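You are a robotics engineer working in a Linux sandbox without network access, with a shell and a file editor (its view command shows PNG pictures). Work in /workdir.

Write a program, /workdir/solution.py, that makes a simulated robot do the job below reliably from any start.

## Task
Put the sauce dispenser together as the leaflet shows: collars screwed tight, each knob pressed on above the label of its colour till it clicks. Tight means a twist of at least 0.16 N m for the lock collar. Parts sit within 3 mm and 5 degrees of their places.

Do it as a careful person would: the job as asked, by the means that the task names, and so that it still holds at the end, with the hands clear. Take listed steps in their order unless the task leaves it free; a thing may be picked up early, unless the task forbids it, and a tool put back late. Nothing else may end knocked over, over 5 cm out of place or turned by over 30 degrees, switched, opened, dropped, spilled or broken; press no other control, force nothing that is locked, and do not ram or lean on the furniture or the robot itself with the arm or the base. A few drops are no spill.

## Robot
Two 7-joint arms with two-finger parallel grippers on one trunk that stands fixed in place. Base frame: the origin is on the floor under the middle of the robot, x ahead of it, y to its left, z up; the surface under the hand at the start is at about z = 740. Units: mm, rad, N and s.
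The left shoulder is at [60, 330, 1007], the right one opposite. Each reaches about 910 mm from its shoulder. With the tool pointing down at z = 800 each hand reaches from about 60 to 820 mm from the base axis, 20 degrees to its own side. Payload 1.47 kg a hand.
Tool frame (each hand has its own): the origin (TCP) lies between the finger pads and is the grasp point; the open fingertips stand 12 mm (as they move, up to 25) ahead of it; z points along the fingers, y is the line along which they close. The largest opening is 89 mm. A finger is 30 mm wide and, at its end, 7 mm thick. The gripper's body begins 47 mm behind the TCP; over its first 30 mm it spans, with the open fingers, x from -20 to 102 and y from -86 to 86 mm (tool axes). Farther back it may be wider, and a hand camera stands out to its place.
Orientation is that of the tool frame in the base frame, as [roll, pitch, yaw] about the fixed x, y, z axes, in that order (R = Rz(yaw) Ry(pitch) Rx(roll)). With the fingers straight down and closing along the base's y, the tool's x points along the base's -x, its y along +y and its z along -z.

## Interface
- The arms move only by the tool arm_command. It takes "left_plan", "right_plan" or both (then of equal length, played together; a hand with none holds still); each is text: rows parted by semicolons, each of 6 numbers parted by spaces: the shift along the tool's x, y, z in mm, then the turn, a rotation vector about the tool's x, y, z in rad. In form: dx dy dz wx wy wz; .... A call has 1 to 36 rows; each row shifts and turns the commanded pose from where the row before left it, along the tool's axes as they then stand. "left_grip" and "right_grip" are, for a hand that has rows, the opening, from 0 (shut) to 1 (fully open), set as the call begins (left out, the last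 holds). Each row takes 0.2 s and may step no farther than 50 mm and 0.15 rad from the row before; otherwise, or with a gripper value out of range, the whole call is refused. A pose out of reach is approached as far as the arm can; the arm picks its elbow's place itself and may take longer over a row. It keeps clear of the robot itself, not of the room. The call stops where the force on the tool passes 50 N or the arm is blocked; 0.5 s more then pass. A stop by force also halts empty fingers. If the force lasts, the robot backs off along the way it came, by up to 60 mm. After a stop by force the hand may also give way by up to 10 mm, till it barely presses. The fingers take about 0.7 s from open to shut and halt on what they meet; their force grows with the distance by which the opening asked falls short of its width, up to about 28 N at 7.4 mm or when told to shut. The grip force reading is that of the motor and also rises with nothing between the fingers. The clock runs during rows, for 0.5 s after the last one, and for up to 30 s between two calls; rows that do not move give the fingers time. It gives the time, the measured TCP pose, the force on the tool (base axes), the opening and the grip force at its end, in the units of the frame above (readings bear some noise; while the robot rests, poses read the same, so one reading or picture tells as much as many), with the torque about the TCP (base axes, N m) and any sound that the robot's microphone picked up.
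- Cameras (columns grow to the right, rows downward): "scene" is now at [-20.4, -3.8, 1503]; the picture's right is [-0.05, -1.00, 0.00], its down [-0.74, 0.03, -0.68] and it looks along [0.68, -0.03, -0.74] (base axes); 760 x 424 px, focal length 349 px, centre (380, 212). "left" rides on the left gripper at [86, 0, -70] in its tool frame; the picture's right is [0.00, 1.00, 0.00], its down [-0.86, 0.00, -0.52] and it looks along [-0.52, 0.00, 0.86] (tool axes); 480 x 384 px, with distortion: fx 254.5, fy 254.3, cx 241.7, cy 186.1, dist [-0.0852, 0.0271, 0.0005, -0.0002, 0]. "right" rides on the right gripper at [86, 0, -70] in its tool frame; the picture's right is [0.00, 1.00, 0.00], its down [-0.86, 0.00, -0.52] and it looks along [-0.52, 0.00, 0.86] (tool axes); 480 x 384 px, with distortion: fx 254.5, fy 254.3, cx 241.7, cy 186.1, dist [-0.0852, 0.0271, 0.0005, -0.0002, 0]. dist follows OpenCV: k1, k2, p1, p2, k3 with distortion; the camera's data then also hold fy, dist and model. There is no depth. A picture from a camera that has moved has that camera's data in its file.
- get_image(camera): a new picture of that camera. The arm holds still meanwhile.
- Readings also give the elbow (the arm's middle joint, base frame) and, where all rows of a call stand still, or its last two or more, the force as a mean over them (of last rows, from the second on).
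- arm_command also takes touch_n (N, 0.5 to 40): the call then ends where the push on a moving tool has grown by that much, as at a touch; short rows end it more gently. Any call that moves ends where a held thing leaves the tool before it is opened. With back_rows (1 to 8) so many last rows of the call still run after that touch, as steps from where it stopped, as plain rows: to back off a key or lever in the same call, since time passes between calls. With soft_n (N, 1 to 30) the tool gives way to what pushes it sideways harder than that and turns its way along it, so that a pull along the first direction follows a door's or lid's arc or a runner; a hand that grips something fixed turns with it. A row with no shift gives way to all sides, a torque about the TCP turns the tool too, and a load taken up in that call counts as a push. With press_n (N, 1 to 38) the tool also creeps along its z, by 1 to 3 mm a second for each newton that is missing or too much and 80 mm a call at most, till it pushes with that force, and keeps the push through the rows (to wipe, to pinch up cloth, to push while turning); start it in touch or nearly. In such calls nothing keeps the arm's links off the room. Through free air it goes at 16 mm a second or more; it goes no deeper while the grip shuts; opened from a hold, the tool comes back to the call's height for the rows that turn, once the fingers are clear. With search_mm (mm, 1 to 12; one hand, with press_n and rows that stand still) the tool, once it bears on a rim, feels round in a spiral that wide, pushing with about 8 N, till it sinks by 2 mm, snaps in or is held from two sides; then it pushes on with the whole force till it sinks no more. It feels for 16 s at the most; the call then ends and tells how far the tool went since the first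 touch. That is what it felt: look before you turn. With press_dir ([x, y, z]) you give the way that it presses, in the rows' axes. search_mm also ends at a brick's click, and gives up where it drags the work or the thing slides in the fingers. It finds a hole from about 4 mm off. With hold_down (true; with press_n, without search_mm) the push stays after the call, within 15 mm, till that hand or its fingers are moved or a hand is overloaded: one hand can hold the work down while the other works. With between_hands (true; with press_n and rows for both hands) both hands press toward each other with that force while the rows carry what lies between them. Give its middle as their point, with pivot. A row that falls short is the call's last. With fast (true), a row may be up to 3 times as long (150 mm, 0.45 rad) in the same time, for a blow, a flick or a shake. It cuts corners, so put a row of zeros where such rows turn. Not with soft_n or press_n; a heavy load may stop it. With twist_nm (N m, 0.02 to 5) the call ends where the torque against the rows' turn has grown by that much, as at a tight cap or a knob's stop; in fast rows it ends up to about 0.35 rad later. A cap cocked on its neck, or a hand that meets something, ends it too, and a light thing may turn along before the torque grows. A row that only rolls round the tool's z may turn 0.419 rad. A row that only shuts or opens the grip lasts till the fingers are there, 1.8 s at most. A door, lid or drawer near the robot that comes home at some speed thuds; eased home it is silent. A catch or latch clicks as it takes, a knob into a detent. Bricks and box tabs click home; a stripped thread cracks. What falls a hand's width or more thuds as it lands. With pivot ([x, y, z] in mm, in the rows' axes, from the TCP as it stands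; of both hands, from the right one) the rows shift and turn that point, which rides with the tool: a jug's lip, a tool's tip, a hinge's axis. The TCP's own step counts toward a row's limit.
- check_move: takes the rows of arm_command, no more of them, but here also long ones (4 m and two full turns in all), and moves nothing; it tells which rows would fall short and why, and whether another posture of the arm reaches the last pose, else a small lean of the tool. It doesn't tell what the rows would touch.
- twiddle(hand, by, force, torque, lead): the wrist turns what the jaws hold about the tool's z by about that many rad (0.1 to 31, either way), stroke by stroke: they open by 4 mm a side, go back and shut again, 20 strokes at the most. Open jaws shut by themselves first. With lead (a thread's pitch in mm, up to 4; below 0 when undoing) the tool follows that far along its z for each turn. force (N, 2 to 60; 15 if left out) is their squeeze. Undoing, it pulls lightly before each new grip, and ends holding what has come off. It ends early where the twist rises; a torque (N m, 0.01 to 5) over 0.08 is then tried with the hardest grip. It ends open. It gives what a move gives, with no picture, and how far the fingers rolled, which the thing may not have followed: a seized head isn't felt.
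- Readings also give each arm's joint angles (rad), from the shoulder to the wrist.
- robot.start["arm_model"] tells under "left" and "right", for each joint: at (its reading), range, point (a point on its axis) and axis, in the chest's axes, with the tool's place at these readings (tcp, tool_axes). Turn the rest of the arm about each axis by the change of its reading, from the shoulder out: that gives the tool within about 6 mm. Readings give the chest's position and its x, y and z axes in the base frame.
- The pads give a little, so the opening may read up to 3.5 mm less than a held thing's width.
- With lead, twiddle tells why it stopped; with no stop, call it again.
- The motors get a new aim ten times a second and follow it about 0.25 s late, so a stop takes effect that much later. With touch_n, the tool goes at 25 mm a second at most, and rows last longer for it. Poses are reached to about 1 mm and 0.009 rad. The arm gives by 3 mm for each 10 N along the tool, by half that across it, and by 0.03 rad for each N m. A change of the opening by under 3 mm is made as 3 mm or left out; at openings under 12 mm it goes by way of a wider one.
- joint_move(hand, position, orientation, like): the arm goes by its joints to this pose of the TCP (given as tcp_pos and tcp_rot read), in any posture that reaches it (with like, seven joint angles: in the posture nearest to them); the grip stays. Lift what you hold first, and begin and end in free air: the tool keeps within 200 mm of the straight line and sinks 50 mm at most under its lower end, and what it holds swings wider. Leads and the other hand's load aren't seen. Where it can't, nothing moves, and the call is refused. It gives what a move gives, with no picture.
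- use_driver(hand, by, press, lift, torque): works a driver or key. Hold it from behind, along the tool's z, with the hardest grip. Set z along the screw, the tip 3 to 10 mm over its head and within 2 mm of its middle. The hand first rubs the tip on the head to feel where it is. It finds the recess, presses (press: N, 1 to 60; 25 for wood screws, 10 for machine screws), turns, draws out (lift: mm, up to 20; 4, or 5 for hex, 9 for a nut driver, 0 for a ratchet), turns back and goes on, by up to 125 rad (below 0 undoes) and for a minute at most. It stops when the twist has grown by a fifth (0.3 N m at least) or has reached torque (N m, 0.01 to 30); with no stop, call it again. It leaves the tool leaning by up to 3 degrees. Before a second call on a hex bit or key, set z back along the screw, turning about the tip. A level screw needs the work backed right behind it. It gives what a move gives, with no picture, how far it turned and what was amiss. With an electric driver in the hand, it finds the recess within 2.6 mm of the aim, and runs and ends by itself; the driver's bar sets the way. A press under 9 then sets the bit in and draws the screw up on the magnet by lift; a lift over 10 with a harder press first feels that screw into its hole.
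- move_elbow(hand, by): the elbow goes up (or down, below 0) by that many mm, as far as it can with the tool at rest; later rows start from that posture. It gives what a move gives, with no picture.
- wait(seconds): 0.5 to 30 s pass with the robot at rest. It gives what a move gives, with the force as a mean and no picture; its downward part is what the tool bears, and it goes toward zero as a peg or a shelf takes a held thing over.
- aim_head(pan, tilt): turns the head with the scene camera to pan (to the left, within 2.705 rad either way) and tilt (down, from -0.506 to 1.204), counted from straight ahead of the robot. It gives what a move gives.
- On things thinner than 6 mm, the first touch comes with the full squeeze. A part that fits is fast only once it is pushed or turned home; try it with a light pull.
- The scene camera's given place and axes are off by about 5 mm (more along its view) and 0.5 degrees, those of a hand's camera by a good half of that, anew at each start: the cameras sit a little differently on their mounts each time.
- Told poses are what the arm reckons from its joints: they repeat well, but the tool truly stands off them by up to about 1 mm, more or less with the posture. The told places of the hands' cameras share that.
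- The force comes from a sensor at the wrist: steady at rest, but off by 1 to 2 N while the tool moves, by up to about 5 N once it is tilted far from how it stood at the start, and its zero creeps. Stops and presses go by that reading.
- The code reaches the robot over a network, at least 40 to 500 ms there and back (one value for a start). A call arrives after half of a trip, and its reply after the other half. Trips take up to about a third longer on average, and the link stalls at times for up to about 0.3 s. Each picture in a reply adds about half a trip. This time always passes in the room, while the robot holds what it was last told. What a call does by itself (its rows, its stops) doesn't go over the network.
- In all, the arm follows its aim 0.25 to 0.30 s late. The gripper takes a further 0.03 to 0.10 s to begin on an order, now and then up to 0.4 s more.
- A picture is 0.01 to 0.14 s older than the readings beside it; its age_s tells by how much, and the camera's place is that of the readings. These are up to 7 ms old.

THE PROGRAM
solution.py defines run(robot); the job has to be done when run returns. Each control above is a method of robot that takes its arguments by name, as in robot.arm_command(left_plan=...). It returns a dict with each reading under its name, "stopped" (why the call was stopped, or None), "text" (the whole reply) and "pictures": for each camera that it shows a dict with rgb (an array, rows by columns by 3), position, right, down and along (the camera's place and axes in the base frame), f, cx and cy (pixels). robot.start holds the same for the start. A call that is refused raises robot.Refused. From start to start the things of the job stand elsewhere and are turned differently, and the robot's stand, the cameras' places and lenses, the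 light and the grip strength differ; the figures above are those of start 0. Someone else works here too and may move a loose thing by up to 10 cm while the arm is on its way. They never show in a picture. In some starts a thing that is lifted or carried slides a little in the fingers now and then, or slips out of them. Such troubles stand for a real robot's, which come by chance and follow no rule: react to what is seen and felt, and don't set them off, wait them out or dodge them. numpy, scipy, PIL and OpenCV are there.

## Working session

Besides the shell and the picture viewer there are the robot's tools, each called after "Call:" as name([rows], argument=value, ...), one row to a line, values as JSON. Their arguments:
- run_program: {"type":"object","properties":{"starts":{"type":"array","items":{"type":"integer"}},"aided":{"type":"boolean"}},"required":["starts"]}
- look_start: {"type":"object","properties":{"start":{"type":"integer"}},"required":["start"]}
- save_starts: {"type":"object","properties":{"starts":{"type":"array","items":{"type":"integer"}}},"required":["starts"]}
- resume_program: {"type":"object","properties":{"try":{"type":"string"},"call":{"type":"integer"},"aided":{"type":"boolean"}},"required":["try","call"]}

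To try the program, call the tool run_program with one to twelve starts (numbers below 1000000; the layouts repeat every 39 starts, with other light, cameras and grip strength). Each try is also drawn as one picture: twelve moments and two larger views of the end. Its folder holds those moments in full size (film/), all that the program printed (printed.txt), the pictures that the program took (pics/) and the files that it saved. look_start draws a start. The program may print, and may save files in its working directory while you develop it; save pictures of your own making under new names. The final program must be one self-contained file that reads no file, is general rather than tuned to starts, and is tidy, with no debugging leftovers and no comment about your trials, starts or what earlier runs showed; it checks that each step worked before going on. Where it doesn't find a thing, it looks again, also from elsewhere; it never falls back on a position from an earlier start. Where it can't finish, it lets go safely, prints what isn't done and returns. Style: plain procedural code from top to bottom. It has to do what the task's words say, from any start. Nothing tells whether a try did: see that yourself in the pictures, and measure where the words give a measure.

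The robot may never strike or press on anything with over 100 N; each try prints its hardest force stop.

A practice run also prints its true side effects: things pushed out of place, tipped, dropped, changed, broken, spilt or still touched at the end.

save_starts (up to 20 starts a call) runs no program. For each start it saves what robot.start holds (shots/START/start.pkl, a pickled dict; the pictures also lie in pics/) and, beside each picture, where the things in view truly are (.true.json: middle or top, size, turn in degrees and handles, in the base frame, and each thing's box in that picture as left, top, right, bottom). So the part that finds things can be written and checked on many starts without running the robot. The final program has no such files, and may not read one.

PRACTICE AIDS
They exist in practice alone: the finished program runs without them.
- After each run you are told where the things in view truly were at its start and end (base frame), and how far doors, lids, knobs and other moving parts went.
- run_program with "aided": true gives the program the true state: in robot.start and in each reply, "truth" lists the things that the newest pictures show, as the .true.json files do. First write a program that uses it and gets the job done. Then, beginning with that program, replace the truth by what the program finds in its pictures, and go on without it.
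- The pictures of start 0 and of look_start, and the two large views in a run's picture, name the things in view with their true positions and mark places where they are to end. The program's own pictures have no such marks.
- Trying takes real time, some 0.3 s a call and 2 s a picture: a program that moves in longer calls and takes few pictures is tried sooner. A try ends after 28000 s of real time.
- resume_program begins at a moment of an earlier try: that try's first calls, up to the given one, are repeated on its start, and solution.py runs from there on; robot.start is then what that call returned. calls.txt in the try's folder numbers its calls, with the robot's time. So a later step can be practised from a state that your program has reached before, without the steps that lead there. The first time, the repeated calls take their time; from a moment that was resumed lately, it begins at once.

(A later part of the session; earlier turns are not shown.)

```bash
cd /workdir; cat src/d_see.py src/e_find.py
```

```text
# ---------------------------------------------------------------- measuring in pictures

def project(view, points):
    """Pixels of points given in the base frame."""
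    local = place(view["to_camera"], points)
    depth = np.maximum(local[..., 2], 1.0)
    x, y = np.clip(local[..., 0] / depth, -3, 3), np.clip(local[..., 1] / depth, -3, 3)
    k1, k2, p1, p2, k3 = view["dist"]
    r2 = x * x + y * y
    gain = 1 + r2 * (k1 + r2 * (k2 + r2 * k3))
    u = x * gain + 2 * p1 * x * y + p2 * (r2 + 2 * x * x)
    v = y * gain + p1 * (r2 + 2 * y * y) + 2 * p2 * x * y
    return np.stack([view["f"] * u + view["cx"], view["fy"] * v + view["cy"]], -1)


def sample(image, pixels, method=cv2.INTER_LINEAR):
    grid = pixels.astype(np.float32).reshape(len(pixels), -1, 2)
    values = cv2.remap(image, grid[..., 0], grid[..., 1], method, borderMode=cv2.BORDER_CONSTANT)
    return values.reshape(pixels.shape[:-1] + image.shape[2:])


def blurred(values, sigma):
    return cv2.GaussianBlur(values.astype(np.float32), (0, 0), sigma)


def make_view(picture, tool, width, mount):
    """A picture with its camera's place, and a mask of where the gripper does not hide the scene."""
    camera = tool @ mount
    view = {key: picture[key] for key in ("f", "fy", "cx", "cy", "dist", "rgb")}
    view.update(smooth=blurred(picture["rgb"], 0.6), tool=tool, width=width,
                eye=camera[:3, 3], to_camera=np.linalg.inv(camera))
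    clear = np.zeros(picture["rgb"].shape[:2], np.uint8)
    clear[3:-18, 3:-3] = 1
    for box in hand_boxes(width)[:8]:
        pixels = project(view, place(tool, box_points(box, 15)))
        cv2.fillConvexPoly(clear, cv2.convexHull(np.round(pixels).astype(np.int32)), 0)
    view["clear"] = cv2.erode(clear, None)
    return view


def shows(view, points):
    return sample(view["clear"], project(view, points), cv2.INTER_NEAREST) > 0


def outline(shape, pose, view, others=()):
    """The visible edges of a model: points and tangents in the base frame."""
    edges = shape["edges"]
    eye = place(np.linalg.inv(pose), view["eye"])
    across = np.cross(edges[:, 3:6], eye - edges[:, :3])
    reach = np.linalg.norm(across, axis=1, keepdims=True) + 1e-6
    sine = np.minimum(edges[:, 6:] / reach, 0.99)
    towards = np.cross(across, edges[:, 3:6]) / reach
    middle = edges[:, :3] + towards * edges[:, 6:] * sine
    offset = across / reach * edges[:, 6:] * np.sqrt(1 - sine ** 2)
    rods = edges[:, 6] > 0
    points = np.vstack([middle + offset, (middle - offset)[rods]])
    tangents = np.vstack([edges[:, 3:6], edges[rods, 3:6]])
    rays = unit(eye - points)
    keep = np.linalg.norm(np.cross(tangents, rays), axis=1) > 0.15
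    along = points[:, None] + rays[:, None] * (np.arange(1, 26) ** 1.5)[:, None]
    keep &= distance_to(shape["solids"], along).min(1) > -0.3
    for other_solids, other_pose in list(others) + ([view["load"]] if "load" in view else []):
        keep &= distance_to(other_solids, place(np.linalg.inv(other_pose) @ pose, along)).min(1) > -0.3
    points, tangents = place(pose, points[keep]), tangents[keep] @ pose[:3, :3].T
    if len(points):
        keep = shows(view, points)
        points, tangents = points[keep], tangents[keep]
    return points, tangents


def edge_matches(shape, pose, pivot, view, span, others=()):
    """For each outline point: how its pixel moves with steps of a pivot frame, and the picture's edges across it.

    The edges come as offsets in pixels and strengths from 0 to 1.
    """
    points, tangents = outline(shape, pose, view, others)
    if len(points) == 0:
        return np.zeros((0, 6)), np.zeros((0, 5)), np.zeros((0, 5))
    pixels = project(view, points)
    along = unit(project(view, points + 0.05 * tangents) - pixels)
    normal = along[:, ::-1] * (1, -1)
    slopes = np.stack([((project(view, points + 0.05 * axis) - pixels) * normal).sum(1) / 0.05
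                       for axis in np.eye(3)], 1)
    jacobian = np.hstack([slopes @ pivot[:3, :3], np.cross(points - pivot[:3, 3], slopes) @ pivot[:3, :3]])
    offsets = np.arange(-span - 1.5, span + 1.6, 0.5)
    across = pixels[:, None] + normal[:, None] * offsets[:, None]
    before, here, after = (sample(view["smooth"], across + along[:, None] * d, cv2.INTER_CUBIC) for d in (-1, 0, 1))
    mean = (before + here + after) / 3
    rise = np.linalg.norm(mean[:, 2:] - mean[:, :-2], axis=2)
    drift = np.linalg.norm(after - before, axis=2)[:, 2:-2] / 2
    low, mid, high = rise[:, :-2], rise[:, 1:-1], rise[:, 2:]
    peak = (mid > low) & (mid >= high) & (sample(view["clear"], across[:, 2:-2], cv2.INTER_NEAREST) > 0)
    strength = peak * mid ** 2 / (mid ** 2 + 6 * drift ** 2 + 7.0 ** 2)
    place_of = offsets[2:-2] + 0.25 * (high - low) / np.maximum(2 * mid - low - high, 1e-6) * peak
    best = np.argsort(-strength, 1)[:, :5]
    return jacobian, np.take_along_axis(place_of, best, 1), np.take_along_axis(strength, best, 1)


def agreement(matches, steps, blur):
    """For each pose step, the summed strength of the edges that the outline then lies on."""
    jacobian, offsets, strengths = matches
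    misses = offsets - (steps @ jacobian.T)[..., None]
    return (strengths * np.exp(-0.5 * (misses / blur) ** 2)).max(-1).sum(-1)


def fit(shape, start, views, spread, span=6, others=(), pivot=None):
    """Refine a pose, which may be off by about `spread` in each of the six steps along the pivot's (or its own) axes.

    Returns the pose and the share of its visible outline that lies on edges of the pictures.
    """
    spread = np.maximum(np.array(spread, float), 1e-5)
    random = np.random.default_rng(0)
    first = pivot = start if pivot is None else pivot
    inner = np.linalg.inv(pivot) @ start
    for search in (True, False, False):
        found = [edge_matches(shape, pivot @ inner, pivot, view, span if search else 3, others) for view in views]
        matches = jacobian, offsets, strengths = [np.vstack(part) for part in zip(*found)]
        if len(jacobian) < 12:
            return start, 0.0
        step = np.zeros(6)
        if search:
            few = [part[::1 + len(jacobian) // 300] for part in matches]
            scatter = spread
            for blur in (span / 4 + 0.5, span / 6 + 0.6, span / 10 + 0.7, 0.9):
                steps = np.vstack([step, step + scatter * random.standard_normal((250, 6))])
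                merit = agreement(few, steps, blur) / len(few[0]) - 0.006 * ((steps / spread) ** 2).sum(1)
                elite = steps[np.argsort(-merit)[:12]]
                step, scatter = elite[0], np.sqrt(((elite - elite[0]) ** 2).mean(0))
        so_far = step_between(first, pivot)
        for blur in (1.0, 0.9, 0.8, 0.7, 0.6, 0.6):
            misses = offsets - (jacobian @ step)[:, None]
            weights = strengths * np.exp(-0.5 * (misses / blur) ** 2)
            weights /= weights.sum(1, keepdims=True) + 0.3
            normal = (jacobian.T * weights.sum(1)) @ jacobian + np.diag(spread ** -2)
            pull = jacobian.T @ (weights * misses).sum(1) - (so_far + step) / spread ** 2
            step = step + np.linalg.solve(normal, pull)
        pivot = pivot @ motion(step)
    return pivot @ inner, float(agreement(matches, step, 0.8)) / len(jacobian)


# ---------------------------------------------------------------- finding things in many pictures

NOMINAL_MOUNT = motion([86, 0, -70, 0, -0.5435, 0]) @ frame((0, 0, 0), np.pi / 2)
CELL = 2.0
AREA = (330, 900, -620, 620)
BODY_AREA = (400, 860, -300, 300)
# The heights at which a part is sought by its edges and by the look of its body: when it stands, and when it lies.
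LEVELS = {"lid": ([12], None), "barrel": ([111], None), "ball": (None, 8), "spring": ([39], None),
          "plunger": ([11, 95], None), "collar": ([17], None), "knob": (None, 17)}
LYING_LEVELS = {"barrel": ([18, 37], None), "spring": (None, 12), "plunger": ([10], 13),
                "collar": (None, 22), "knob": (None, 17)}


def calibrate(views):
    """The camera's true place on the gripper, from where the fingers show in its views."""
    width = views[0]["width"]
    views = [make_view(view, np.eye(4), width, NOMINAL_MOUNT) for view in views]
    for view in views:
        view["clear"][:] = 1
    pose, quality = fit(finger_model(width), np.eye(4), views, [3, 3, 3, 0.004, 0.004, 0.004], span=20)
    return np.linalg.inv(pose) @ NOMINAL_MOUNT, quality


def grid(area, z):
    x, y = np.meshgrid(np.arange(area[0], area[1], CELL), np.arange(area[2], area[3], CELL), indexing="ij")
    return np.stack([x, y, np.full_like(x, z)], -1)


def view_weight(view, points):
    """How well a view shows points: best from straight above, not at all where they are hidden."""
    return cv2.erode(shows(view, points).astype(np.uint8), None) * unit(view["eye"] - points)[..., 2] ** 4


def level_mean(views, images, points):
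    """The mean of one image for each view, laid on the points of a level."""
    weights = [view_weight(view, points) for view in views]
    total = sum(weight * sample(image, project(view, points)) for view, image, weight in zip(views, images, weights))
    return (total / (sum(weights) + 0.15)).astype(np.float32)


def level_edges(views, points):
    """The mean edge direction, as a doubled angle, of the views laid on the points of a level."""
    edges, cover = 0j, 0.2
    for view in views:
        flat, weight = sample(view["smooth"], project(view, points)), view_weight(view, points)
        slope = cv2.Sobel(flat, -1, 0, 1, scale=0.125) + 1j * cv2.Sobel(flat, -1, 1, 0, scale=0.125)
        doubled = (slope ** 2).sum(-1)
        edges, cover = edges + weight * doubled / (np.abs(doubled) + 8.0 ** 2), cover + weight
    return edges / cover


def template(shape, pose, z):
    """The model's edges near one level as seen from above, as a filter for that level's edges."""
    edges = shape["edges"]
    points, tangents = place(pose, edges[:, :3]), edges[:, 3:6] @ pose[:3, :3].T
    keep = (np.abs(points[:, 2] - z) < 6.5) & (np.abs(tangents[:, 2]) < 0.85)
    normal = 1j * (tangents[keep, 0] + 1j * tangents[keep, 1])
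    spots, aside = points[keep, 0] + 1j * points[keep, 1], edges[keep, 6] * normal / np.abs(normal)
    spots = np.r_[spots + aside, spots - aside] / CELL
    size = int(np.abs(spots).max(initial=0)) + 2
    kernel = np.zeros((2 * size + 1, 2 * size + 1), complex)
    cells = np.round(spots.real).astype(int) + size, np.round(spots.imag).astype(int) + size
    np.add.at(kernel, cells, np.tile(normal ** 2, 2) / max(len(spots), 1))
    return kernel


def peaks(responses, area, poses, count):
    """The strongest local maxima of response maps, one map for each of some poses at the origin."""
    best, which = np.max(responses, 0), np.argmax(responses, 0)
    cells = np.argwhere((best == cv2.dilate(best, np.ones((9, 9), np.uint8))) & (best > 0.05))
    cells = cells[np.argsort(-best[tuple(cells.T)])[:count]]
    return [(frame((area[0] + CELL * i, area[2] + CELL * j, 0)) @ poses[which[i, j]], float(best[i, j]))
            for i, j in cells]


def edge_responses(shape, views, area, poses, levels):
    """How well a model matches the edges on some levels: one map for each of some poses at the origin."""
    responses = np.zeros((len(poses),) + grid(area, 0).shape[:2], np.float32)
    for z in levels:
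        edges = level_edges(views, grid(area, z))
        real, imag = blurred(edges.real, 0.6), blurred(edges.imag, 0.6)
        for response, pose in zip(responses, poses):
            kernel = template(shape, pose, z)
            response += cv2.filter2D(real, -1, kernel.real, borderType=cv2.BORDER_CONSTANT)
            response += cv2.filter2D(imag, -1, kernel.imag, borderType=cv2.BORDER_CONSTANT)
    return responses


def patch_responses(kind, views, area, poses, level, colour=None):
    """How much more a level looks like a part's body inside it than round it: one map for each of some poses."""
    cue = {"knob": lambda view: tint(view, colour), "ball": mottling, "spring": stripes}.get(kind, darkness)
    mean, responses = level_mean(views, [cue(view) for view in views], grid(area, level)), []
    for pose in poses:
        gap = distance_to(hull_of(kind)[:1], place(np.linalg.inv(pose), grid((-60, 61, -60, 61), level)))
        inside, around = gap < -1.5, (gap > 3) & (gap < 10)
        responses.append(cv2.filter2D(mean, -1, inside / inside.sum() - around / around.sum()))
    return np.array(responses)


def mottling(view):
    """How much fine detail other than straight edges there is about each pixel, as on a mirror ball."""
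    light = blurred(np.log(view["rgb"].mean(-1) + 30), 0.8)
    xx, yy, xy = (cv2.Sobel(light, -1, *order) for order in ((2, 0), (0, 2), (1, 1)))
    detail = blurred(np.abs(np.abs(xx + yy) / 2 - np.hypot((xx - yy) / 2, xy)), 1.2)
    return np.log(np.maximum(detail / np.median(detail), 1)) / 4


def stripes(view):
    """How much fine detail of any kind there is about each pixel, as on a spring's coils."""
    detail = blurred(np.abs(cv2.Laplacian(blurred(np.log(view["rgb"].mean(-1) + 30), 0.8), -1)), 1.5)
    return np.log(np.maximum(detail / np.median(detail), 1)) / 4


def darkness(view):
    light = np.log(view["smooth"].max(-1) + 10)
    return np.median(light) - light


def tint(view, colour):
    """How red or how yellow each pixel is, from 0 to about 0.7."""
    red, green, blue = np.moveaxis(view["smooth"], -1, 0)
    lead = red - green - np.abs(green - blue) if colour == "red" else green - blue - 0.7 * np.abs(red - green)
    return np.maximum(lead / (red + 25), 0)


def best_views(views, point, count=4):
    """The few views that see a point best."""
    cross = point + np.array([[0, 0, 0], [12, 0, 0], [-12, 0, 0], [0, 12, 0], [0, -12, 0]])
    merit = [shows(view, cross).mean() / np.sum((view["eye"] - point) ** 2) for view in views]
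    return [views[i] for i in np.argsort(merit)[::-1][:count] if merit[i] > 0]


def find_flat(shape, views, area, foot, level):
    """The best match of a big level outline that may be turned any way: its pose and quality."""
    poses = [frame((0, 0, foot), yaw) for yaw in np.arange(0, np.pi, 0.035)]
    found = [fit(shape, pose, views, [2, 2, 0.5, 0, 0, 0.02], span=4)
             for pose, _ in peaks(edge_responses(shape, views, area, poses, [foot + level]), area, poses, 2)]
    return best_of(found)


def spout_way(pose, views):
    """A lid's pose, or that pose turned half round, whichever shows the spout."""
    ways = [pose, pose @ frame((0, 0, 0), np.pi)]
    return max(ways, key=lambda way: fit(MODELS["spout"], way, views, [0.5, 0.5, 0.5, 0, 0, 0], span=3)[1])


def coloured_patches(image):
    """Where a white-balanced image is strongly coloured, with highlights filled in. The trays are a bluish grey."""
    plain = np.ptp(image, axis=-1) < np.where(image.argmax(-1) == 0, 0.2, 0.3) * image.max(-1)
    plain = cv2.morphologyEx(plain.astype(np.uint8), cv2.MORPH_OPEN, np.ones((7, 7)))
    _, labels, stats, _ = cv2.connectedComponentsWithStats(plain)
    return ((labels == 0) | (stats[labels, cv2.CC_STAT_AREA] < 3000)).astype(np.float32)


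def find_clutter(views):
    """For each cell of the table, how far off the nearest big coloured thing is: a tub or basket, not a part."""
    white = np.median([view["smooth"][::8, ::8] for view in views], axis=(0, 1, 2))
    coloured = [coloured_patches(view["smooth"] / white) for view in views]
    disc = cv2.getStructuringElement(cv2.MORPH_ELLIPSE, (27, 27))
    taken = 0
    for z, least in ((10, 1), (40, 2), (80, 2), (120, 2)):
        points = grid(AREA, TABLE + z)
        seen = [shows(view, points) for view in views]
        votes = sum(ok * sample(image, project(view, points)) for view, image, ok in zip(views, coloured, seen))
        solid = ((sum(seen) >= least) & (votes > 0.8 * sum(seen))).astype(np.uint8)
        taken = taken | cv2.morphologyEx(cv2.morphologyEx(solid, cv2.MORPH_CLOSE, None), cv2.MORPH_OPEN, disc)
    return CELL * cv2.distanceTransform(1 - taken, cv2.DIST_L2, 5)


def clutter_gap(points):
    cells = (points[..., 1::-1] - (AREA[2], AREA[0])) / CELL
    return sample(JOB["clutter"], np.clip(cells, 0, np.array(JOB["clutter"].shape[::-1]) - 1))


def read_labels(views, body):
    """The body's pose with its labels on its -y side, the x of each colour's well, and how plain that was."""
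    tints = {colour: [tint(view, colour) for view in views] for colour in ("red", "yellow")}
    readings = []
    for turn in (0, np.pi):
        pose = body @ frame((0, 0, 0), turn)
        for red_x in (-60, 60):
            wells, seen = {"red": red_x, "yellow": -red_x}, []
            for colour, x in wells.items():
                points = place(pose, box_points((x - 36, x + 36, -69, -69, 32, 58), 4))
                facing = [unit(view["eye"] - points) @ -pose[:3, 1] for view in views]
                weights = [shows(view, points) * np.maximum(f - 0.1, 0) for view, f in zip(views, facing)]
                total = sum(weight @ sample(image, project(view, points))
                            for view, image, weight in zip(views, tints[colour], weights))
                seen.append(total / (np.sum(weights) + 5))
            readings.append((sum(seen), pose, wells))
    readings.sort(key=lambda reading: -reading[0])
    return readings[0][1], readings[0][2], readings[0][0] - readings[1][0]


def holder_pose(hand, kind):
    inward, ahead = HOLDERS[kind][:2]
    return JOB["things"][hand, "tray"] @ frame((SIDE[hand] * inward, ahead, 0))


def station():
    """The frame midway between the trays, with x toward the leaflet behind them."""
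    return frame(np.mean([JOB["things"][hand, "tray"][:3, 3] for hand in SIDE], 0))


def hull_of(kind):
    return HULLS.get(kind, MODELS[kind]["solids"])


def middle_of(kind, pose):
    return place(pose, (0, 0, PARTS[kind]["height"] / 2))


def floor_under(point):
    """The height of what a part would rest on at a point: the table, a tray or the dispenser."""
    def over(key, size):
        return (np.abs(place(np.linalg.inv(JOB["things"][key]), point)[:2]) < size).all()

    if over(("", "body"), (120, 70)):
        return TABLE + (92 if all((hand, "lid") in JOB["done"] for hand in SIDE) else 88)
    return TABLE + TRAY_FLOOR * any(over((hand, "tray"), (107, 137)) for hand in SIDE)


def is_free(point, own):
    """Whether a part could rest here, with all other things where they are."""
    low = np.array([[point[0], point[1], floor_under(point) + 6]])
    for key, pose in JOB["things"].items():
        solids = MODELS["lid"]["solids"] if key[1] == "lid" else hull_of(key[1])
        if key != own and key[1] != "tray" and distance_to(solids, place(np.linalg.inv(pose), low))[0] < 4:
            return False
    for hand in SIDE:
        for kind in {"barrel", "plunger"} - {own[1]}:
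            if np.linalg.norm(point[:2] - holder_pose(hand, kind)[:2, 3]) < HOLDERS[kind][2] + 3:
                return False
    return clutter_gap(low)[0] > 3 and place(np.linalg.inv(station()), low)[0, 0] < 160


def resting(kind, lie, floor, yaw=0.0):
    """The pose of a part that rests on a floor with its middle over the origin."""
    tilt, foot = lie
    return frame((0, 0, floor + foot), yaw) @ motion([-PARTS[kind]["height"] / 2 * np.sin(tilt), 0, 0, 0, tilt, 0])


def rough_poses(key, lie, floor, views, area):
    """Where a part may rest on a floor in some way, by the views laid on one level or two, each with a merit."""
    kind, lying = key[1], lie != UPRIGHT
    yaws = np.arange(0, 2 * np.pi, np.pi / 24) if lying else np.arange(0, np.pi, 0.035) if kind == "lid" else [0]
    poses = [resting(kind, lie, floor, yaw) for yaw in yaws]
    edge_levels, patch_level = (LYING_LEVELS if lying else LEVELS)[kind]
    responses = []
    if edge_levels:
        responses.append(edge_responses(MODELS[kind], views, area, poses, np.add(edge_levels, floor)))
    if patch_level:
        responses.append(patch_responses(kind, views, area, poses, floor + patch_level, JOB["colour"][key[0]]))
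    found = peaks(np.prod(np.maximum(responses, 0), 0) ** (1 / len(responses)), area, poses, 60)
    steps = [floor_under(middle_of(kind, pose)) - floor for pose, _ in found]
    return [(raised(pose, step), merit) for (pose, merit), step in zip(found, steps)
            if abs(step) < 5 and merit > (0.2 if patch_level else 0) and is_free(middle_of(kind, pose), key)]


def ball_candidates(hand, found):
    """Spouts and a tray's corners and rings look mottled too; the ball's own ring is tried after any clear find."""
    lookalikes = [(holder_pose(h, "ball")[:2, 3], HOLDERS["ball"][2] + 3) for h in SIDE]
    lookalikes += [(corner[:2], 5) for h in SIDE
                   for corner in place(JOB["things"][h, "tray"], box_points((-103.5, 103.5, -133, 133, 0, 0)))]
    lookalikes += [(place(JOB["things"][key], (0, y, 0))[:2], 11) for key in JOB["things"] if key[1] == "lid"
                   for y in (-52, -64, -76, -88)]
    found = [(pose, merit) for pose, merit in found
             if all(np.linalg.norm(pose[:2, 3] - spot) > radius for spot, radius in lookalikes)]
    return found + [(holder_pose(hand, "ball") @ frame((0, 0, TRAY_FLOOR + 2)), 0.44)]


def fit_resting(kind, pose, views, span, askew=False):
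    """Match a part that rests on a floor, or that may also rest askew on something."""
    lying = is_lying(pose)
    turn = 0.08 if lying else {"lid": 0.02, "barrel": 0.12}.get(kind, 0)
    tilt = 8 / PARTS[kind]["height"] ** 1.2 if askew else 0
    shape = MODELS["coils" if kind == "spring" and tilt_of(pose) > 0.4 else kind]
    return fit(shape, pose, views, [2, 2, 4 if askew else 0.4, tilt, tilt, turn], span,
               pivot=frame(middle_of(kind, pose)))


def flange_turns(kind, pose):
    """A pose and, for a barrel, those with its square flange turned in the other ways."""
    return [pose @ frame((0, 0, 0), turn) for turn in np.arange(6 if kind == "barrel" else 1) * np.pi / 12]


def best_of(matches):
    return max(matches, key=lambda match: match[1], default=(None, 0.0))


def refined(kind, start, merit, views, fallen):
    """The best match near a rough pose, which leaves open which way round the part is, and its merit."""
    middle, lying = middle_of(kind, start), is_lying(start)
    near = best_views(views, middle)
    if kind == "ball" or not near:
        return start, merit + 0.13 if near else 0.0
    starts = [start, frame(middle, np.pi) @ frame(-middle) @ start] if lying else flange_turns(kind, start)
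    pose, quality = best_of(fit_resting(kind, start, near, 4) for start in starts)
    if fallen and quality > 0.2:
        askew = pose, quality
        for span in (9, 6, 4):
            askew = best_of(fit_resting(kind, start, near, span, askew=True) for start in flange_turns(kind, askew[0]))
        pose, quality = askew if askew[1] > quality + 0.08 else (pose, quality)
    if lying and kind in ("spring", "plunger"):
        # Their outlines are faint when they lie, so the look of their bodies counts too.
        quality = np.sqrt(quality * merit)
    return spout_way(pose, near) if kind == "lid" else pose, quality


def around(point, reach):
    return point[0] - reach, point[0] + reach, point[1] - reach, point[1] + reach


def mouth_is_open(hand, views):
    """Whether the whole mouth of the barrel in a hand's well shows, with nothing lying on it."""
    return fit(MODELS["mouth"], JOB["things"][hand, "barrel"], views, [1, 1, 0.4, 0.003, 0.003, 0], span=8)[1] > 0.63


def wedged(kind, mouth, views):
    """The best match of a long part that has fallen on a round opening and sticks in it aslant."""
    shape = MODELS[{"plunger": "stem", "spring": "coils"}.get(kind, kind)]
    near = best_views(views, mouth + (0, 0, PARTS[kind]["height"] / 2), 3)
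    if len(near) < 2:
        return None, 0.0
    spread = [3, 3, 4, 0.08, 0.08, 0.1 * (kind == "barrel")]
    found = [fit(shape, frame(mouth, way) @ motion([0, 0, 0, 0, tilt, 0]), near, spread, span=10)
             for tilt in (0.25, 0.5, 0.75) for way in np.arange(0, 2 * np.pi, 0.2 / tilt)]
    for count in (4, 2):
        found = [fit(shape, start, near, spread, span=10) for pose, _ in sorted(found, key=lambda m: -m[1])[:count]
                 for start in flange_turns(kind, pose)]
    pose, quality = best_of(found)
    return pose, quality * (np.linalg.norm(pose[:3, 3] - mouth) < 14)


def leaning(kind, views, area, floor):
    """Matches of a lid or a long part that touches a floor with one end and leans on something with the other."""
    shape, found = MODELS[kind], []
    for tilt, spin in LEANS[kind]:
        tipped = motion([0, 0, 0, 0, tilt, 0]) @ frame((0, 0, 0), spin)
        heights = place(tipped, shape["edges"][:, :3])[:, 2]
        poses = [frame((0, 0, floor - heights.min()), yaw) @ tipped for yaw in np.arange(0, 2 * np.pi, 0.12)]
        responses = edge_responses(shape, views, area, poses, floor + np.arange(6, np.ptp(heights), 12))
        for pose, _ in peaks(responses, area, poses, 3):
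            pivot = frame(middle_of(kind, pose))
            near = best_views(views, pivot[:3, 3])
            if len(near) > 1:
                for span in (12, 6):
                    pose, quality = best_of(fit(shape, start, near, [3, 3, 4, 0.08, 0.08, 0.05], span, pivot=pivot)
                                            for start in flange_turns(kind, pose)[::2])
                found.append((spout_way(pose, near) if kind == "lid" else pose, quality))
    return [match for match in found if match[1] > (0.35 if kind == "plunger" else 0.45) and not is_standing(match[0])]


def promise(key, match):
    """The merit of a match, lessened for each time that the part was sought there before."""
    pose, merit = match
    misses = sum(np.linalg.norm((middle_of(key[1], pose) - spot)[:2]) < 10 for spot in JOB["sought"][key])
    return merit * 0.6 ** misses


def candidates(key, views, area, fallen=False):
    """The likely poses of a loose part, each with its merit."""
    hand, kind = key
    floors, found = [TABLE + 2, floor_under(JOB["things"]["", "body"][:3, 3])], []
    for floor in floors if fallen else floors[:1]:
        for lie in (UPRIGHT, ON_SIDE[kind]) if fallen and kind in ON_SIDE else [UPRIGHT]:
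            rough = rough_poses(key, lie, floor, views, area)[:{"lid": 2, "ball": 60}.get(kind, 7)]
            found += [refined(kind, pose, merit, views, fallen) for pose, merit in rough]
    found = ball_candidates(hand, found) if kind == "ball" else found
    found = [(pose, merit) for pose, merit in found if merit > 0.33 and is_free(middle_of(kind, pose), key)]
    if fallen and kind in ("barrel", "spring", "plunger"):
        mouths = [gate_pose(hand, GATES[kind][0])[:3, 3]]
        mouths += [place(holder_pose(hand, kind), (0, 0, HOLDERS[kind][3]))] if kind in HOLDERS else []
        least = 0.33 if kind == "spring" and not mouth_is_open(hand, best_views(views, mouths[0], 1)) else 0.45
        found += [match for match in (wedged(kind, mouth, views) for mouth in mouths) if match[1] > least]
    if fallen and kind in LEANS and max((promise(key, match) for match in found), default=0) < 0.5:
        for floor in (TABLE + 2, TABLE + 35, TABLE + 65) if kind == "lid" else floors:
            found += leaning(kind, views, BODY_AREA if area == AREA else area, floor)
    return found


def right_way_up(kind, pose, view, views):
    """A standing part's pose, or that pose turned over if a close view shows the part's underside."""
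    if kind not in UPSIDE_DOWN or tilt_of(pose) > 1:
        return pose
    turned = pose @ motion([0, 0, UPSIDE_DOWN[kind][1], np.pi, 0, 0])
    if fit(UNDERSIDES[kind], turned, [view], [1, 1, 0.3, 0, 0, 0], span=3)[1] < 0.4:
        return pose
    middle = middle_of(kind, pose)
    turned = frame(middle * (1, 1, 0)) @ resting(kind, UPSIDE_DOWN[kind], floor_under(middle))
    return refined(kind, turned, 0, views, True)[0]


def knob_colours(views):
    """Which hand's side each knob lies on."""
    where, poses = {}, [frame((0, 0, TABLE + 2))]
    for colour in ("red", "yellow"):
        found = peaks(patch_responses("knob", views, AREA, poses, TABLE + 19, colour), AREA, poses, 8)
        spots = [pose[:3, 3] for pose, merit in found
                 if merit > 0.2 and floor_under(pose[:3, 3]) < TABLE + 10 and is_free(pose[:3, 3], ("", "knob"))]
        where[colour] = spots[0][1] if spots else station()[1, 3]
    return dict(zip(SIDE, sorted(where, key=where.get, reverse=True)))


def find_everything(views):
    """Fill in where the dispenser, the trays and the parts are. Returns whether dispenser and trays were found."""
    things, both = JOB["things"], views["left"] + views["right"]
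    things.clear()
    JOB["clutter"] = find_clutter(both)
    body, quality = find_flat(MODELS["body"], both, BODY_AREA, TABLE, 88)
    if quality < 0.3:
        return False
    things["", "body"] = frame((body[0, 3], body[1, 3], TABLE), yaw_of(body))
    for hand, side in SIDE.items():
        area = AREA[:2] + tuple(sorted((body[1, 3], AREA[3] * side)))
        tray, quality = find_flat(MODELS["tray"], views[hand], area, TABLE, 9)
        if quality < 0.25:
            return False
        things[hand, "tray"] = frame((tray[0, 3], tray[1, 3], TABLE), wrap(yaw_of(tray) + np.pi / 2, np.pi) - np.pi / 2)
    JOB["colour"] = knob_colours(both)
    for kind in ("lid", "barrel", "knob", "collar", "spring", "plunger", "ball"):
        for hand, side in SIDE.items():
            area = AREA[:2] + tuple(sorted((station()[1, 3] - 20 * side, AREA[3] * side)))
            found = candidates((hand, kind), views[hand], area)
            if found:
                things[hand, kind] = best_of(found)[0]
    return True
```

```bash
cd /workdir; cat src/f_move.py
```

```text
# ---------------------------------------------------------------- moving

POINTING_DOWN = np.diag([1.0, -1.0, -1.0, 1.0])
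MOST_TWIST = 2.85
CLUTTER_TOP = TABLE + 150


def command(name, **arguments):
    JOB["reading"] = getattr(JOB["robot"], name)(**arguments)
    JOB["heard"] += str(JOB["reading"].get("heard") or "")
    return JOB["reading"]


def reading(hand, name):
    return JOB["reading"]["%s_%s" % (hand, name)]


def tool_of(hand):
    pose = frame(reading(hand, "tcp_pos"))
    pose[:3, :3] = Rotation.from_euler("xyz", reading(hand, "tcp_rot")).as_matrix()
    return pose


def tool_pose(position, heading, lean=0.0):
    """Fingers down, the camera on the side of `heading`; a lean swings the fingers toward that side."""
    return frame(position, heading) @ motion([0, 0, 0, 0, -lean, 0]) @ POINTING_DOWN


def camera_pose(position, heading, lean):
    """The tool pose that puts the hand's camera at a position."""
    return tool_pose(position, heading, lean) @ frame((-86, 0, 70))


def shoulder(hand):
    return np.array([60.0, 330.0 * SIDE[hand], 1007.0])


def bearing(hand, point):
    return np.arctan2(point[1] - shoulder(hand)[1], point[0] - shoulder(hand)[0])


def pose_numbers(hand, pose):
    """Position, heading and slant. The heading lies within half a turn of the way the arm points.

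    The slant is a rotation vector in the base frame: when it is blended, a hand that leans outward keeps doing so.
    """
    x, y, z, w = Rotation.from_matrix((pose @ POINTING_DOWN)[:3, :3]).as_quat()
    heading, ahead = 2 * np.arctan2(z, w), bearing(hand, pose[:3, 3])
    slant = Rotation.from_quat([x, y, z, w]) * Rotation.from_euler("z", -heading)
    return np.r_[pose[:3, 3], ahead + wrap(heading - ahead), slant.as_rotvec()[:2]]


def pose_from(numbers):
    return motion(np.r_[numbers[:3], numbers[4:], 0]) @ tool_pose((0, 0, 0), numbers[3])


def twist_of(hand, pose):
    return pose_numbers(hand, pose)[3] - bearing(hand, pose[:3, 3])


def spare_reach(hand, pose):
    """How much farther the arm could stretch at a pose; below 0 it is out of reach."""
    to_wrist = place(pose, (0, 0, -247)) - shoulder(hand)
    along = to_wrist @ pose[:3, 2]
    return 640 - np.hypot(along, np.linalg.norm(to_wrist - along * pose[:3, 2]) - 76)


def row_count(hand, start, goal, pace):
    change = pose_numbers(hand, goal) - pose_numbers(hand, start)
    return int(np.ceil(1.35 * max(np.linalg.norm(change[:3]) / pace, np.abs(change[3:]).sum() / 0.14, 0.5)))


def rows_between(hand, start, goal, count):
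    """Rows that ease from one pose to another."""
    first, last = pose_numbers(hand, start), pose_numbers(hand, goal)
    speeds = np.minimum(np.minimum(np.arange(count) + 0.6, count - 0.4 - np.arange(count)), max(0.2 * count, 0.6))
    poses = [start] + [pose_from(n) for n in first + np.outer(speeds.cumsum() / speeds.sum(), last - first)]
    return [step_between(a, b) for a, b in zip(poses, poses[1:])]


def plan_text(rows):
    return "; ".join(" ".join("%.4f" % value for value in row) for row in rows)


def play(hand, rows, opening=None, **options):
    """Run rows on one arm, in as many calls as they need. Returns why the arm was stopped, or None."""
    if opening is not None:
        options[hand + "_grip"] = float(np.clip(opening / 88.9, 0, 1))
    for first in range(0, len(rows), 36):
        stopped = command("arm_command", **{hand + "_plan": plan_text(rows[first:first + 36])}, **options)["stopped"]
        check_grip(hand)
        if stopped:
            return stopped
    return None


def check_grip(hand):
    if hand in JOB["held"] and abs(reading(hand, "width") - PARTS[JOB["held"][hand]["kind"]]["width"]) > 4:
        raise Trouble("the %s slipped out of the fingers" % part_leaves(hand)[1])


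def held_pose(hand):
    return tool_of(hand) @ JOB["held"][hand]["pose"]


def part_leaves(hand):
    """Note that a hand no longer holds its part, and whether that happened over the part's well."""
    key = JOB["held"][hand]["key"]
    JOB["left_over_well"] = np.linalg.norm((held_pose(hand) - well_pose(key[0]))[:2, 3]) < 20
    del JOB["held"][hand]
    return key


def rows_through(hand, poses, pace=46, most=99):
    rows = []
    for start, goal in zip([tool_of(hand), *poses], poses):
        rows += rows_between(hand, start, goal, min(row_count(hand, start, goal, pace), most))
    return rows


def move(hand, *poses, pace=46, opening=None, **options):
    """Move through some poses in free air. After a push the arm's aim may be a little off: that is made up for."""
    for goals in (poses, poses[-1:]):
        stopped = play(hand, rows_through(hand, goals, pace), opening, **options)
        if not stopped and np.linalg.norm(reading(hand, "wrist_force")) > 15:
            stopped = "it bears on something"
        miss = step_between(tool_of(hand), poses[-1])
        miss = max(np.linalg.norm(miss[:3]), 150 * np.linalg.norm(miss[3:]))
        if stopped or not 4 < miss < 35:
            break
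    if stopped or miss > 10:
        raise Trouble("the arm did not get where it was sent: %s" % (stopped or "out of reach"))


def shift_rows(hand, shift, step):
    """Rows of at most some length that shift the tool by a vector of the base frame."""
    count = int(np.ceil(np.linalg.norm(shift) / step))
    return [np.r_[np.array(shift) @ tool_of(hand)[:3, :3] / count, 0, 0, 0] for _ in range(count)]


def feel_down(hand, quickly, slowly=0.0, force=4):
    """Lower the tool, the last stretch slowly, and stop at a touch. Returns whether something was touched."""
    rows = shift_rows(hand, (0, 0, -max(quickly, 0)), 4.8) + shift_rows(hand, (0, 0, -slowly), 1.2)
    return bool(play(hand, rows, touch_n=force))


def lift(hand, by, pace=20):
    move(hand, raised(tool_of(hand), by), pace=pace)


def align(hand, goal, point):
    """Go to a pose, and correct till a point that rides with the tool is right over its place."""
    move(hand, goal, pace=12)
    for _ in range(3):
        miss = (place(goal, point) - place(tool_of(hand), point)) * (1, 1, 0)
        if np.linalg.norm(miss) < 0.4:
            break
        play(hand, shift_rows(hand, 0.55 * miss - (0, 0, 0.5), 10))


def grip(hand, opening):
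    play(hand, [np.zeros(6)] * 2, opening)
    return reading(hand, "width")


def look(hand):
    picture = JOB["robot"].get_image(camera=hand)["pictures"][hand]
    return make_view(picture, tool_of(hand), reading(hand, "width"), JOB["mount"][hand])


def obstacles(skip=()):
    """Everything on the table as pairs of solids and pose."""
    found = [(hull_of(key[1]), pose) for key, pose in JOB["things"].items() if key not in skip]
    found += [([(radius, 0, height)], holder_pose(hand, kind)) for hand in SIDE
              for kind, (_, _, radius, height) in HOLDERS.items()]
    leaflet = [(165 + 32 * i, 400, -220, 220, 0, 88 * (i + 1)) for i in range(3)]
    return found + [(leaflet, station())]


def clutter_gaps(points):
    return np.hypot(clutter_gap(points), np.maximum(points[:, 2] - CLUTTER_TOP, 0))


def gap_to(things, points):
    return min((distance_to(solids, place(np.linalg.inv(pose), points)).min() for solids, pose in things), default=1e3)


def clearance(points, things):
    """How near some points come to the things or the clutter."""
    return min(clutter_gaps(points).min(), gap_to(things, points))


def near_to(things, point, reach):
    return [(solids, pose) for solids, pose in things
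            if distance_to(solids, place(np.linalg.inv(pose), [(point[0], point[1], pose[2, 3])]))[0] < reach]


def part_points(kind):
    boxes = [s if len(s) == 6 else (-s[0], s[0], -s[0], s[0], s[1], s[2]) for s in hull_of(kind)]
    return np.vstack([box_points(box, 12) for box in boxes])


def load_points(hand, opening):
    """Points all over the gripper and what it holds, in the tool frame."""
    points = [hand_points(opening)]
    if hand in JOB["held"]:
        points.append(place(JOB["held"][hand]["pose"], part_points(JOB["held"][hand]["kind"])))
    return np.vstack(points)


def within_reach(hand, pose):
    """A pose, leant outward as far as the arm needs to reach it."""
    ahead = bearing(hand, pose[:3, 3])
    for lean in np.arange(0, 0.5, 0.03):
        leant = frame(pose[:3, 3]) @ motion([0, 0, 0, lean * np.sin(ahead), -lean * np.cos(ahead), 0])
        leant = leant @ frame(-pose[:3, 3]) @ pose
        if spare_reach(hand, leant) > 12:
            break
    return leant


def route(hand, goal, opening=None):
    """Poses that lead up, across at the lowest safe height, and down to a goal."""
    start = tool_of(hand)
    widths = {reading(hand, "width"), reading(hand, "width") if opening is None else opening}
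    points = np.vstack([load_points(hand, width) for width in widths])
    things = obstacles() + [([(2000, -50, 0)], frame((0, 0, TABLE)))]
    # A lid may droop in the fingers.
    margin = 55 if JOB["held"].get(hand, {}).get("kind") == "lid" else 16

    def crossing(z):
        return [within_reach(hand, at_height(end, z)) if z > end[2, 3] + 1 else end for end in (start, goal)]

    z = min(start[2, 3], goal[2, 3])
    change = pose_numbers(hand, goal) - pose_numbers(hand, start)
    for share in np.linspace(0, 1, 2 + int(np.linalg.norm(change[:2]) / 20 + np.abs(change[3:]).sum() / 0.25)):
        near = near_to(things, start[:2, 3] + share * change[:2], 260)
        while z < 1120:
            first, last = (pose_numbers(hand, end) for end in crossing(z))
            if clearance(place(at_height(pose_from(first + share * (last - first)), z), points), near) > margin:
                break
            z += 6
    return crossing(z) + [goal]


def in_reach(hand, poses):
    plan = plan_text(rows_through(hand, poses, most=9))
    return "every row is in reach" in JOB["robot"].check_move(**{hand + "_plan": plan})["text"]


def stops_to(hand, goal, opening=None):
    poses = route(hand, goal, opening)
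    return [pose for pose, before in zip(poses, [tool_of(hand)] + poses) if abs(pose - before).max() > 0.02] or [goal]


def follow(hand, stops, opening, pace):
    """Move through some stops. A way down that ends close beside something is felt out."""
    points = place(stops[-1], hand_points(opening or reading(hand, "width")))
    if clutter_gaps(points).min() > 8 and gap_to(obstacles(), points) > 3:
        move(hand, *stops, pace=pace, opening=opening)
        return
    if stops[:-1]:
        move(hand, *stops[:-1], pace=pace, opening=opening)
    move(hand, stops[-1], pace=12, opening=opening, touch_n=8)


def travel(hand, goal, opening=None, pace=46):
    """Go to a pose over everything that is in the way, with the other arm out of the way.

    The shoulder can wind itself up toward its stop as it goes; then the arm starts afresh from its parking posture.
    """
    make_way(hand)
    if in_reach(hand, stops_to(hand, goal, opening)):
        follow(hand, stops_to(hand, goal, opening), opening, pace)
        turn, lean = reading(hand, "joint angles")[:2]
        if hand in JOB["held"] or lean > 0 or abs(turn) < 2.0:
            return
    park(hand)
    if not in_reach(hand, stops_to(hand, goal, opening)):
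        raise Trouble("the way is out of reach")
    follow(hand, stops_to(hand, goal, opening), opening, pace)


def make_way(hand):
    if tool_of(OTHER[hand])[1, 3] * SIDE[OTHER[hand]] < 440:
        park(OTHER[hand])


def take_posture(hand, pose, joints):
    """Go to a pose by the joints: in a posture like the given one or, failing that, like the present one."""
    for like in (joints, reading(hand, "joint angles")):
        try:
            return command("joint_move", hand=hand, position=pose[:3, 3].tolist(), like=like,
                           orientation=Rotation.from_matrix(pose[:3, :3]).as_euler("xyz").tolist())
        except JOB["robot"].Refused:
            continue
    return None


def park(hand):
    """Hold a hand high and to the side. If it is empty, the arm also goes back to its usual posture."""
    pose = tool_pose((570, 470 * SIDE[hand], 1060), 0.0)
    stops = stops_to(hand, pose)
    clear_way = in_reach(hand, stops)
    play(hand, rows_through(hand, stops if clear_way else [within_reach(hand, at_height(tool_of(hand), 1020))]))
    turn, lean, _, _, forearm, wrist, _ = reading(hand, "joint angles")
    usual = clear_way and abs(turn) < 1.5 and lean > 0 and abs(forearm) < 1.5 and wrist > 0
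    if not usual and hand not in JOB["held"] and tool_of(hand)[2, 3] > 990:
        take_posture(hand, pose, [0.2, 0.3, -0.5, 1.5, 0.2, 1.4, -0.3])
```

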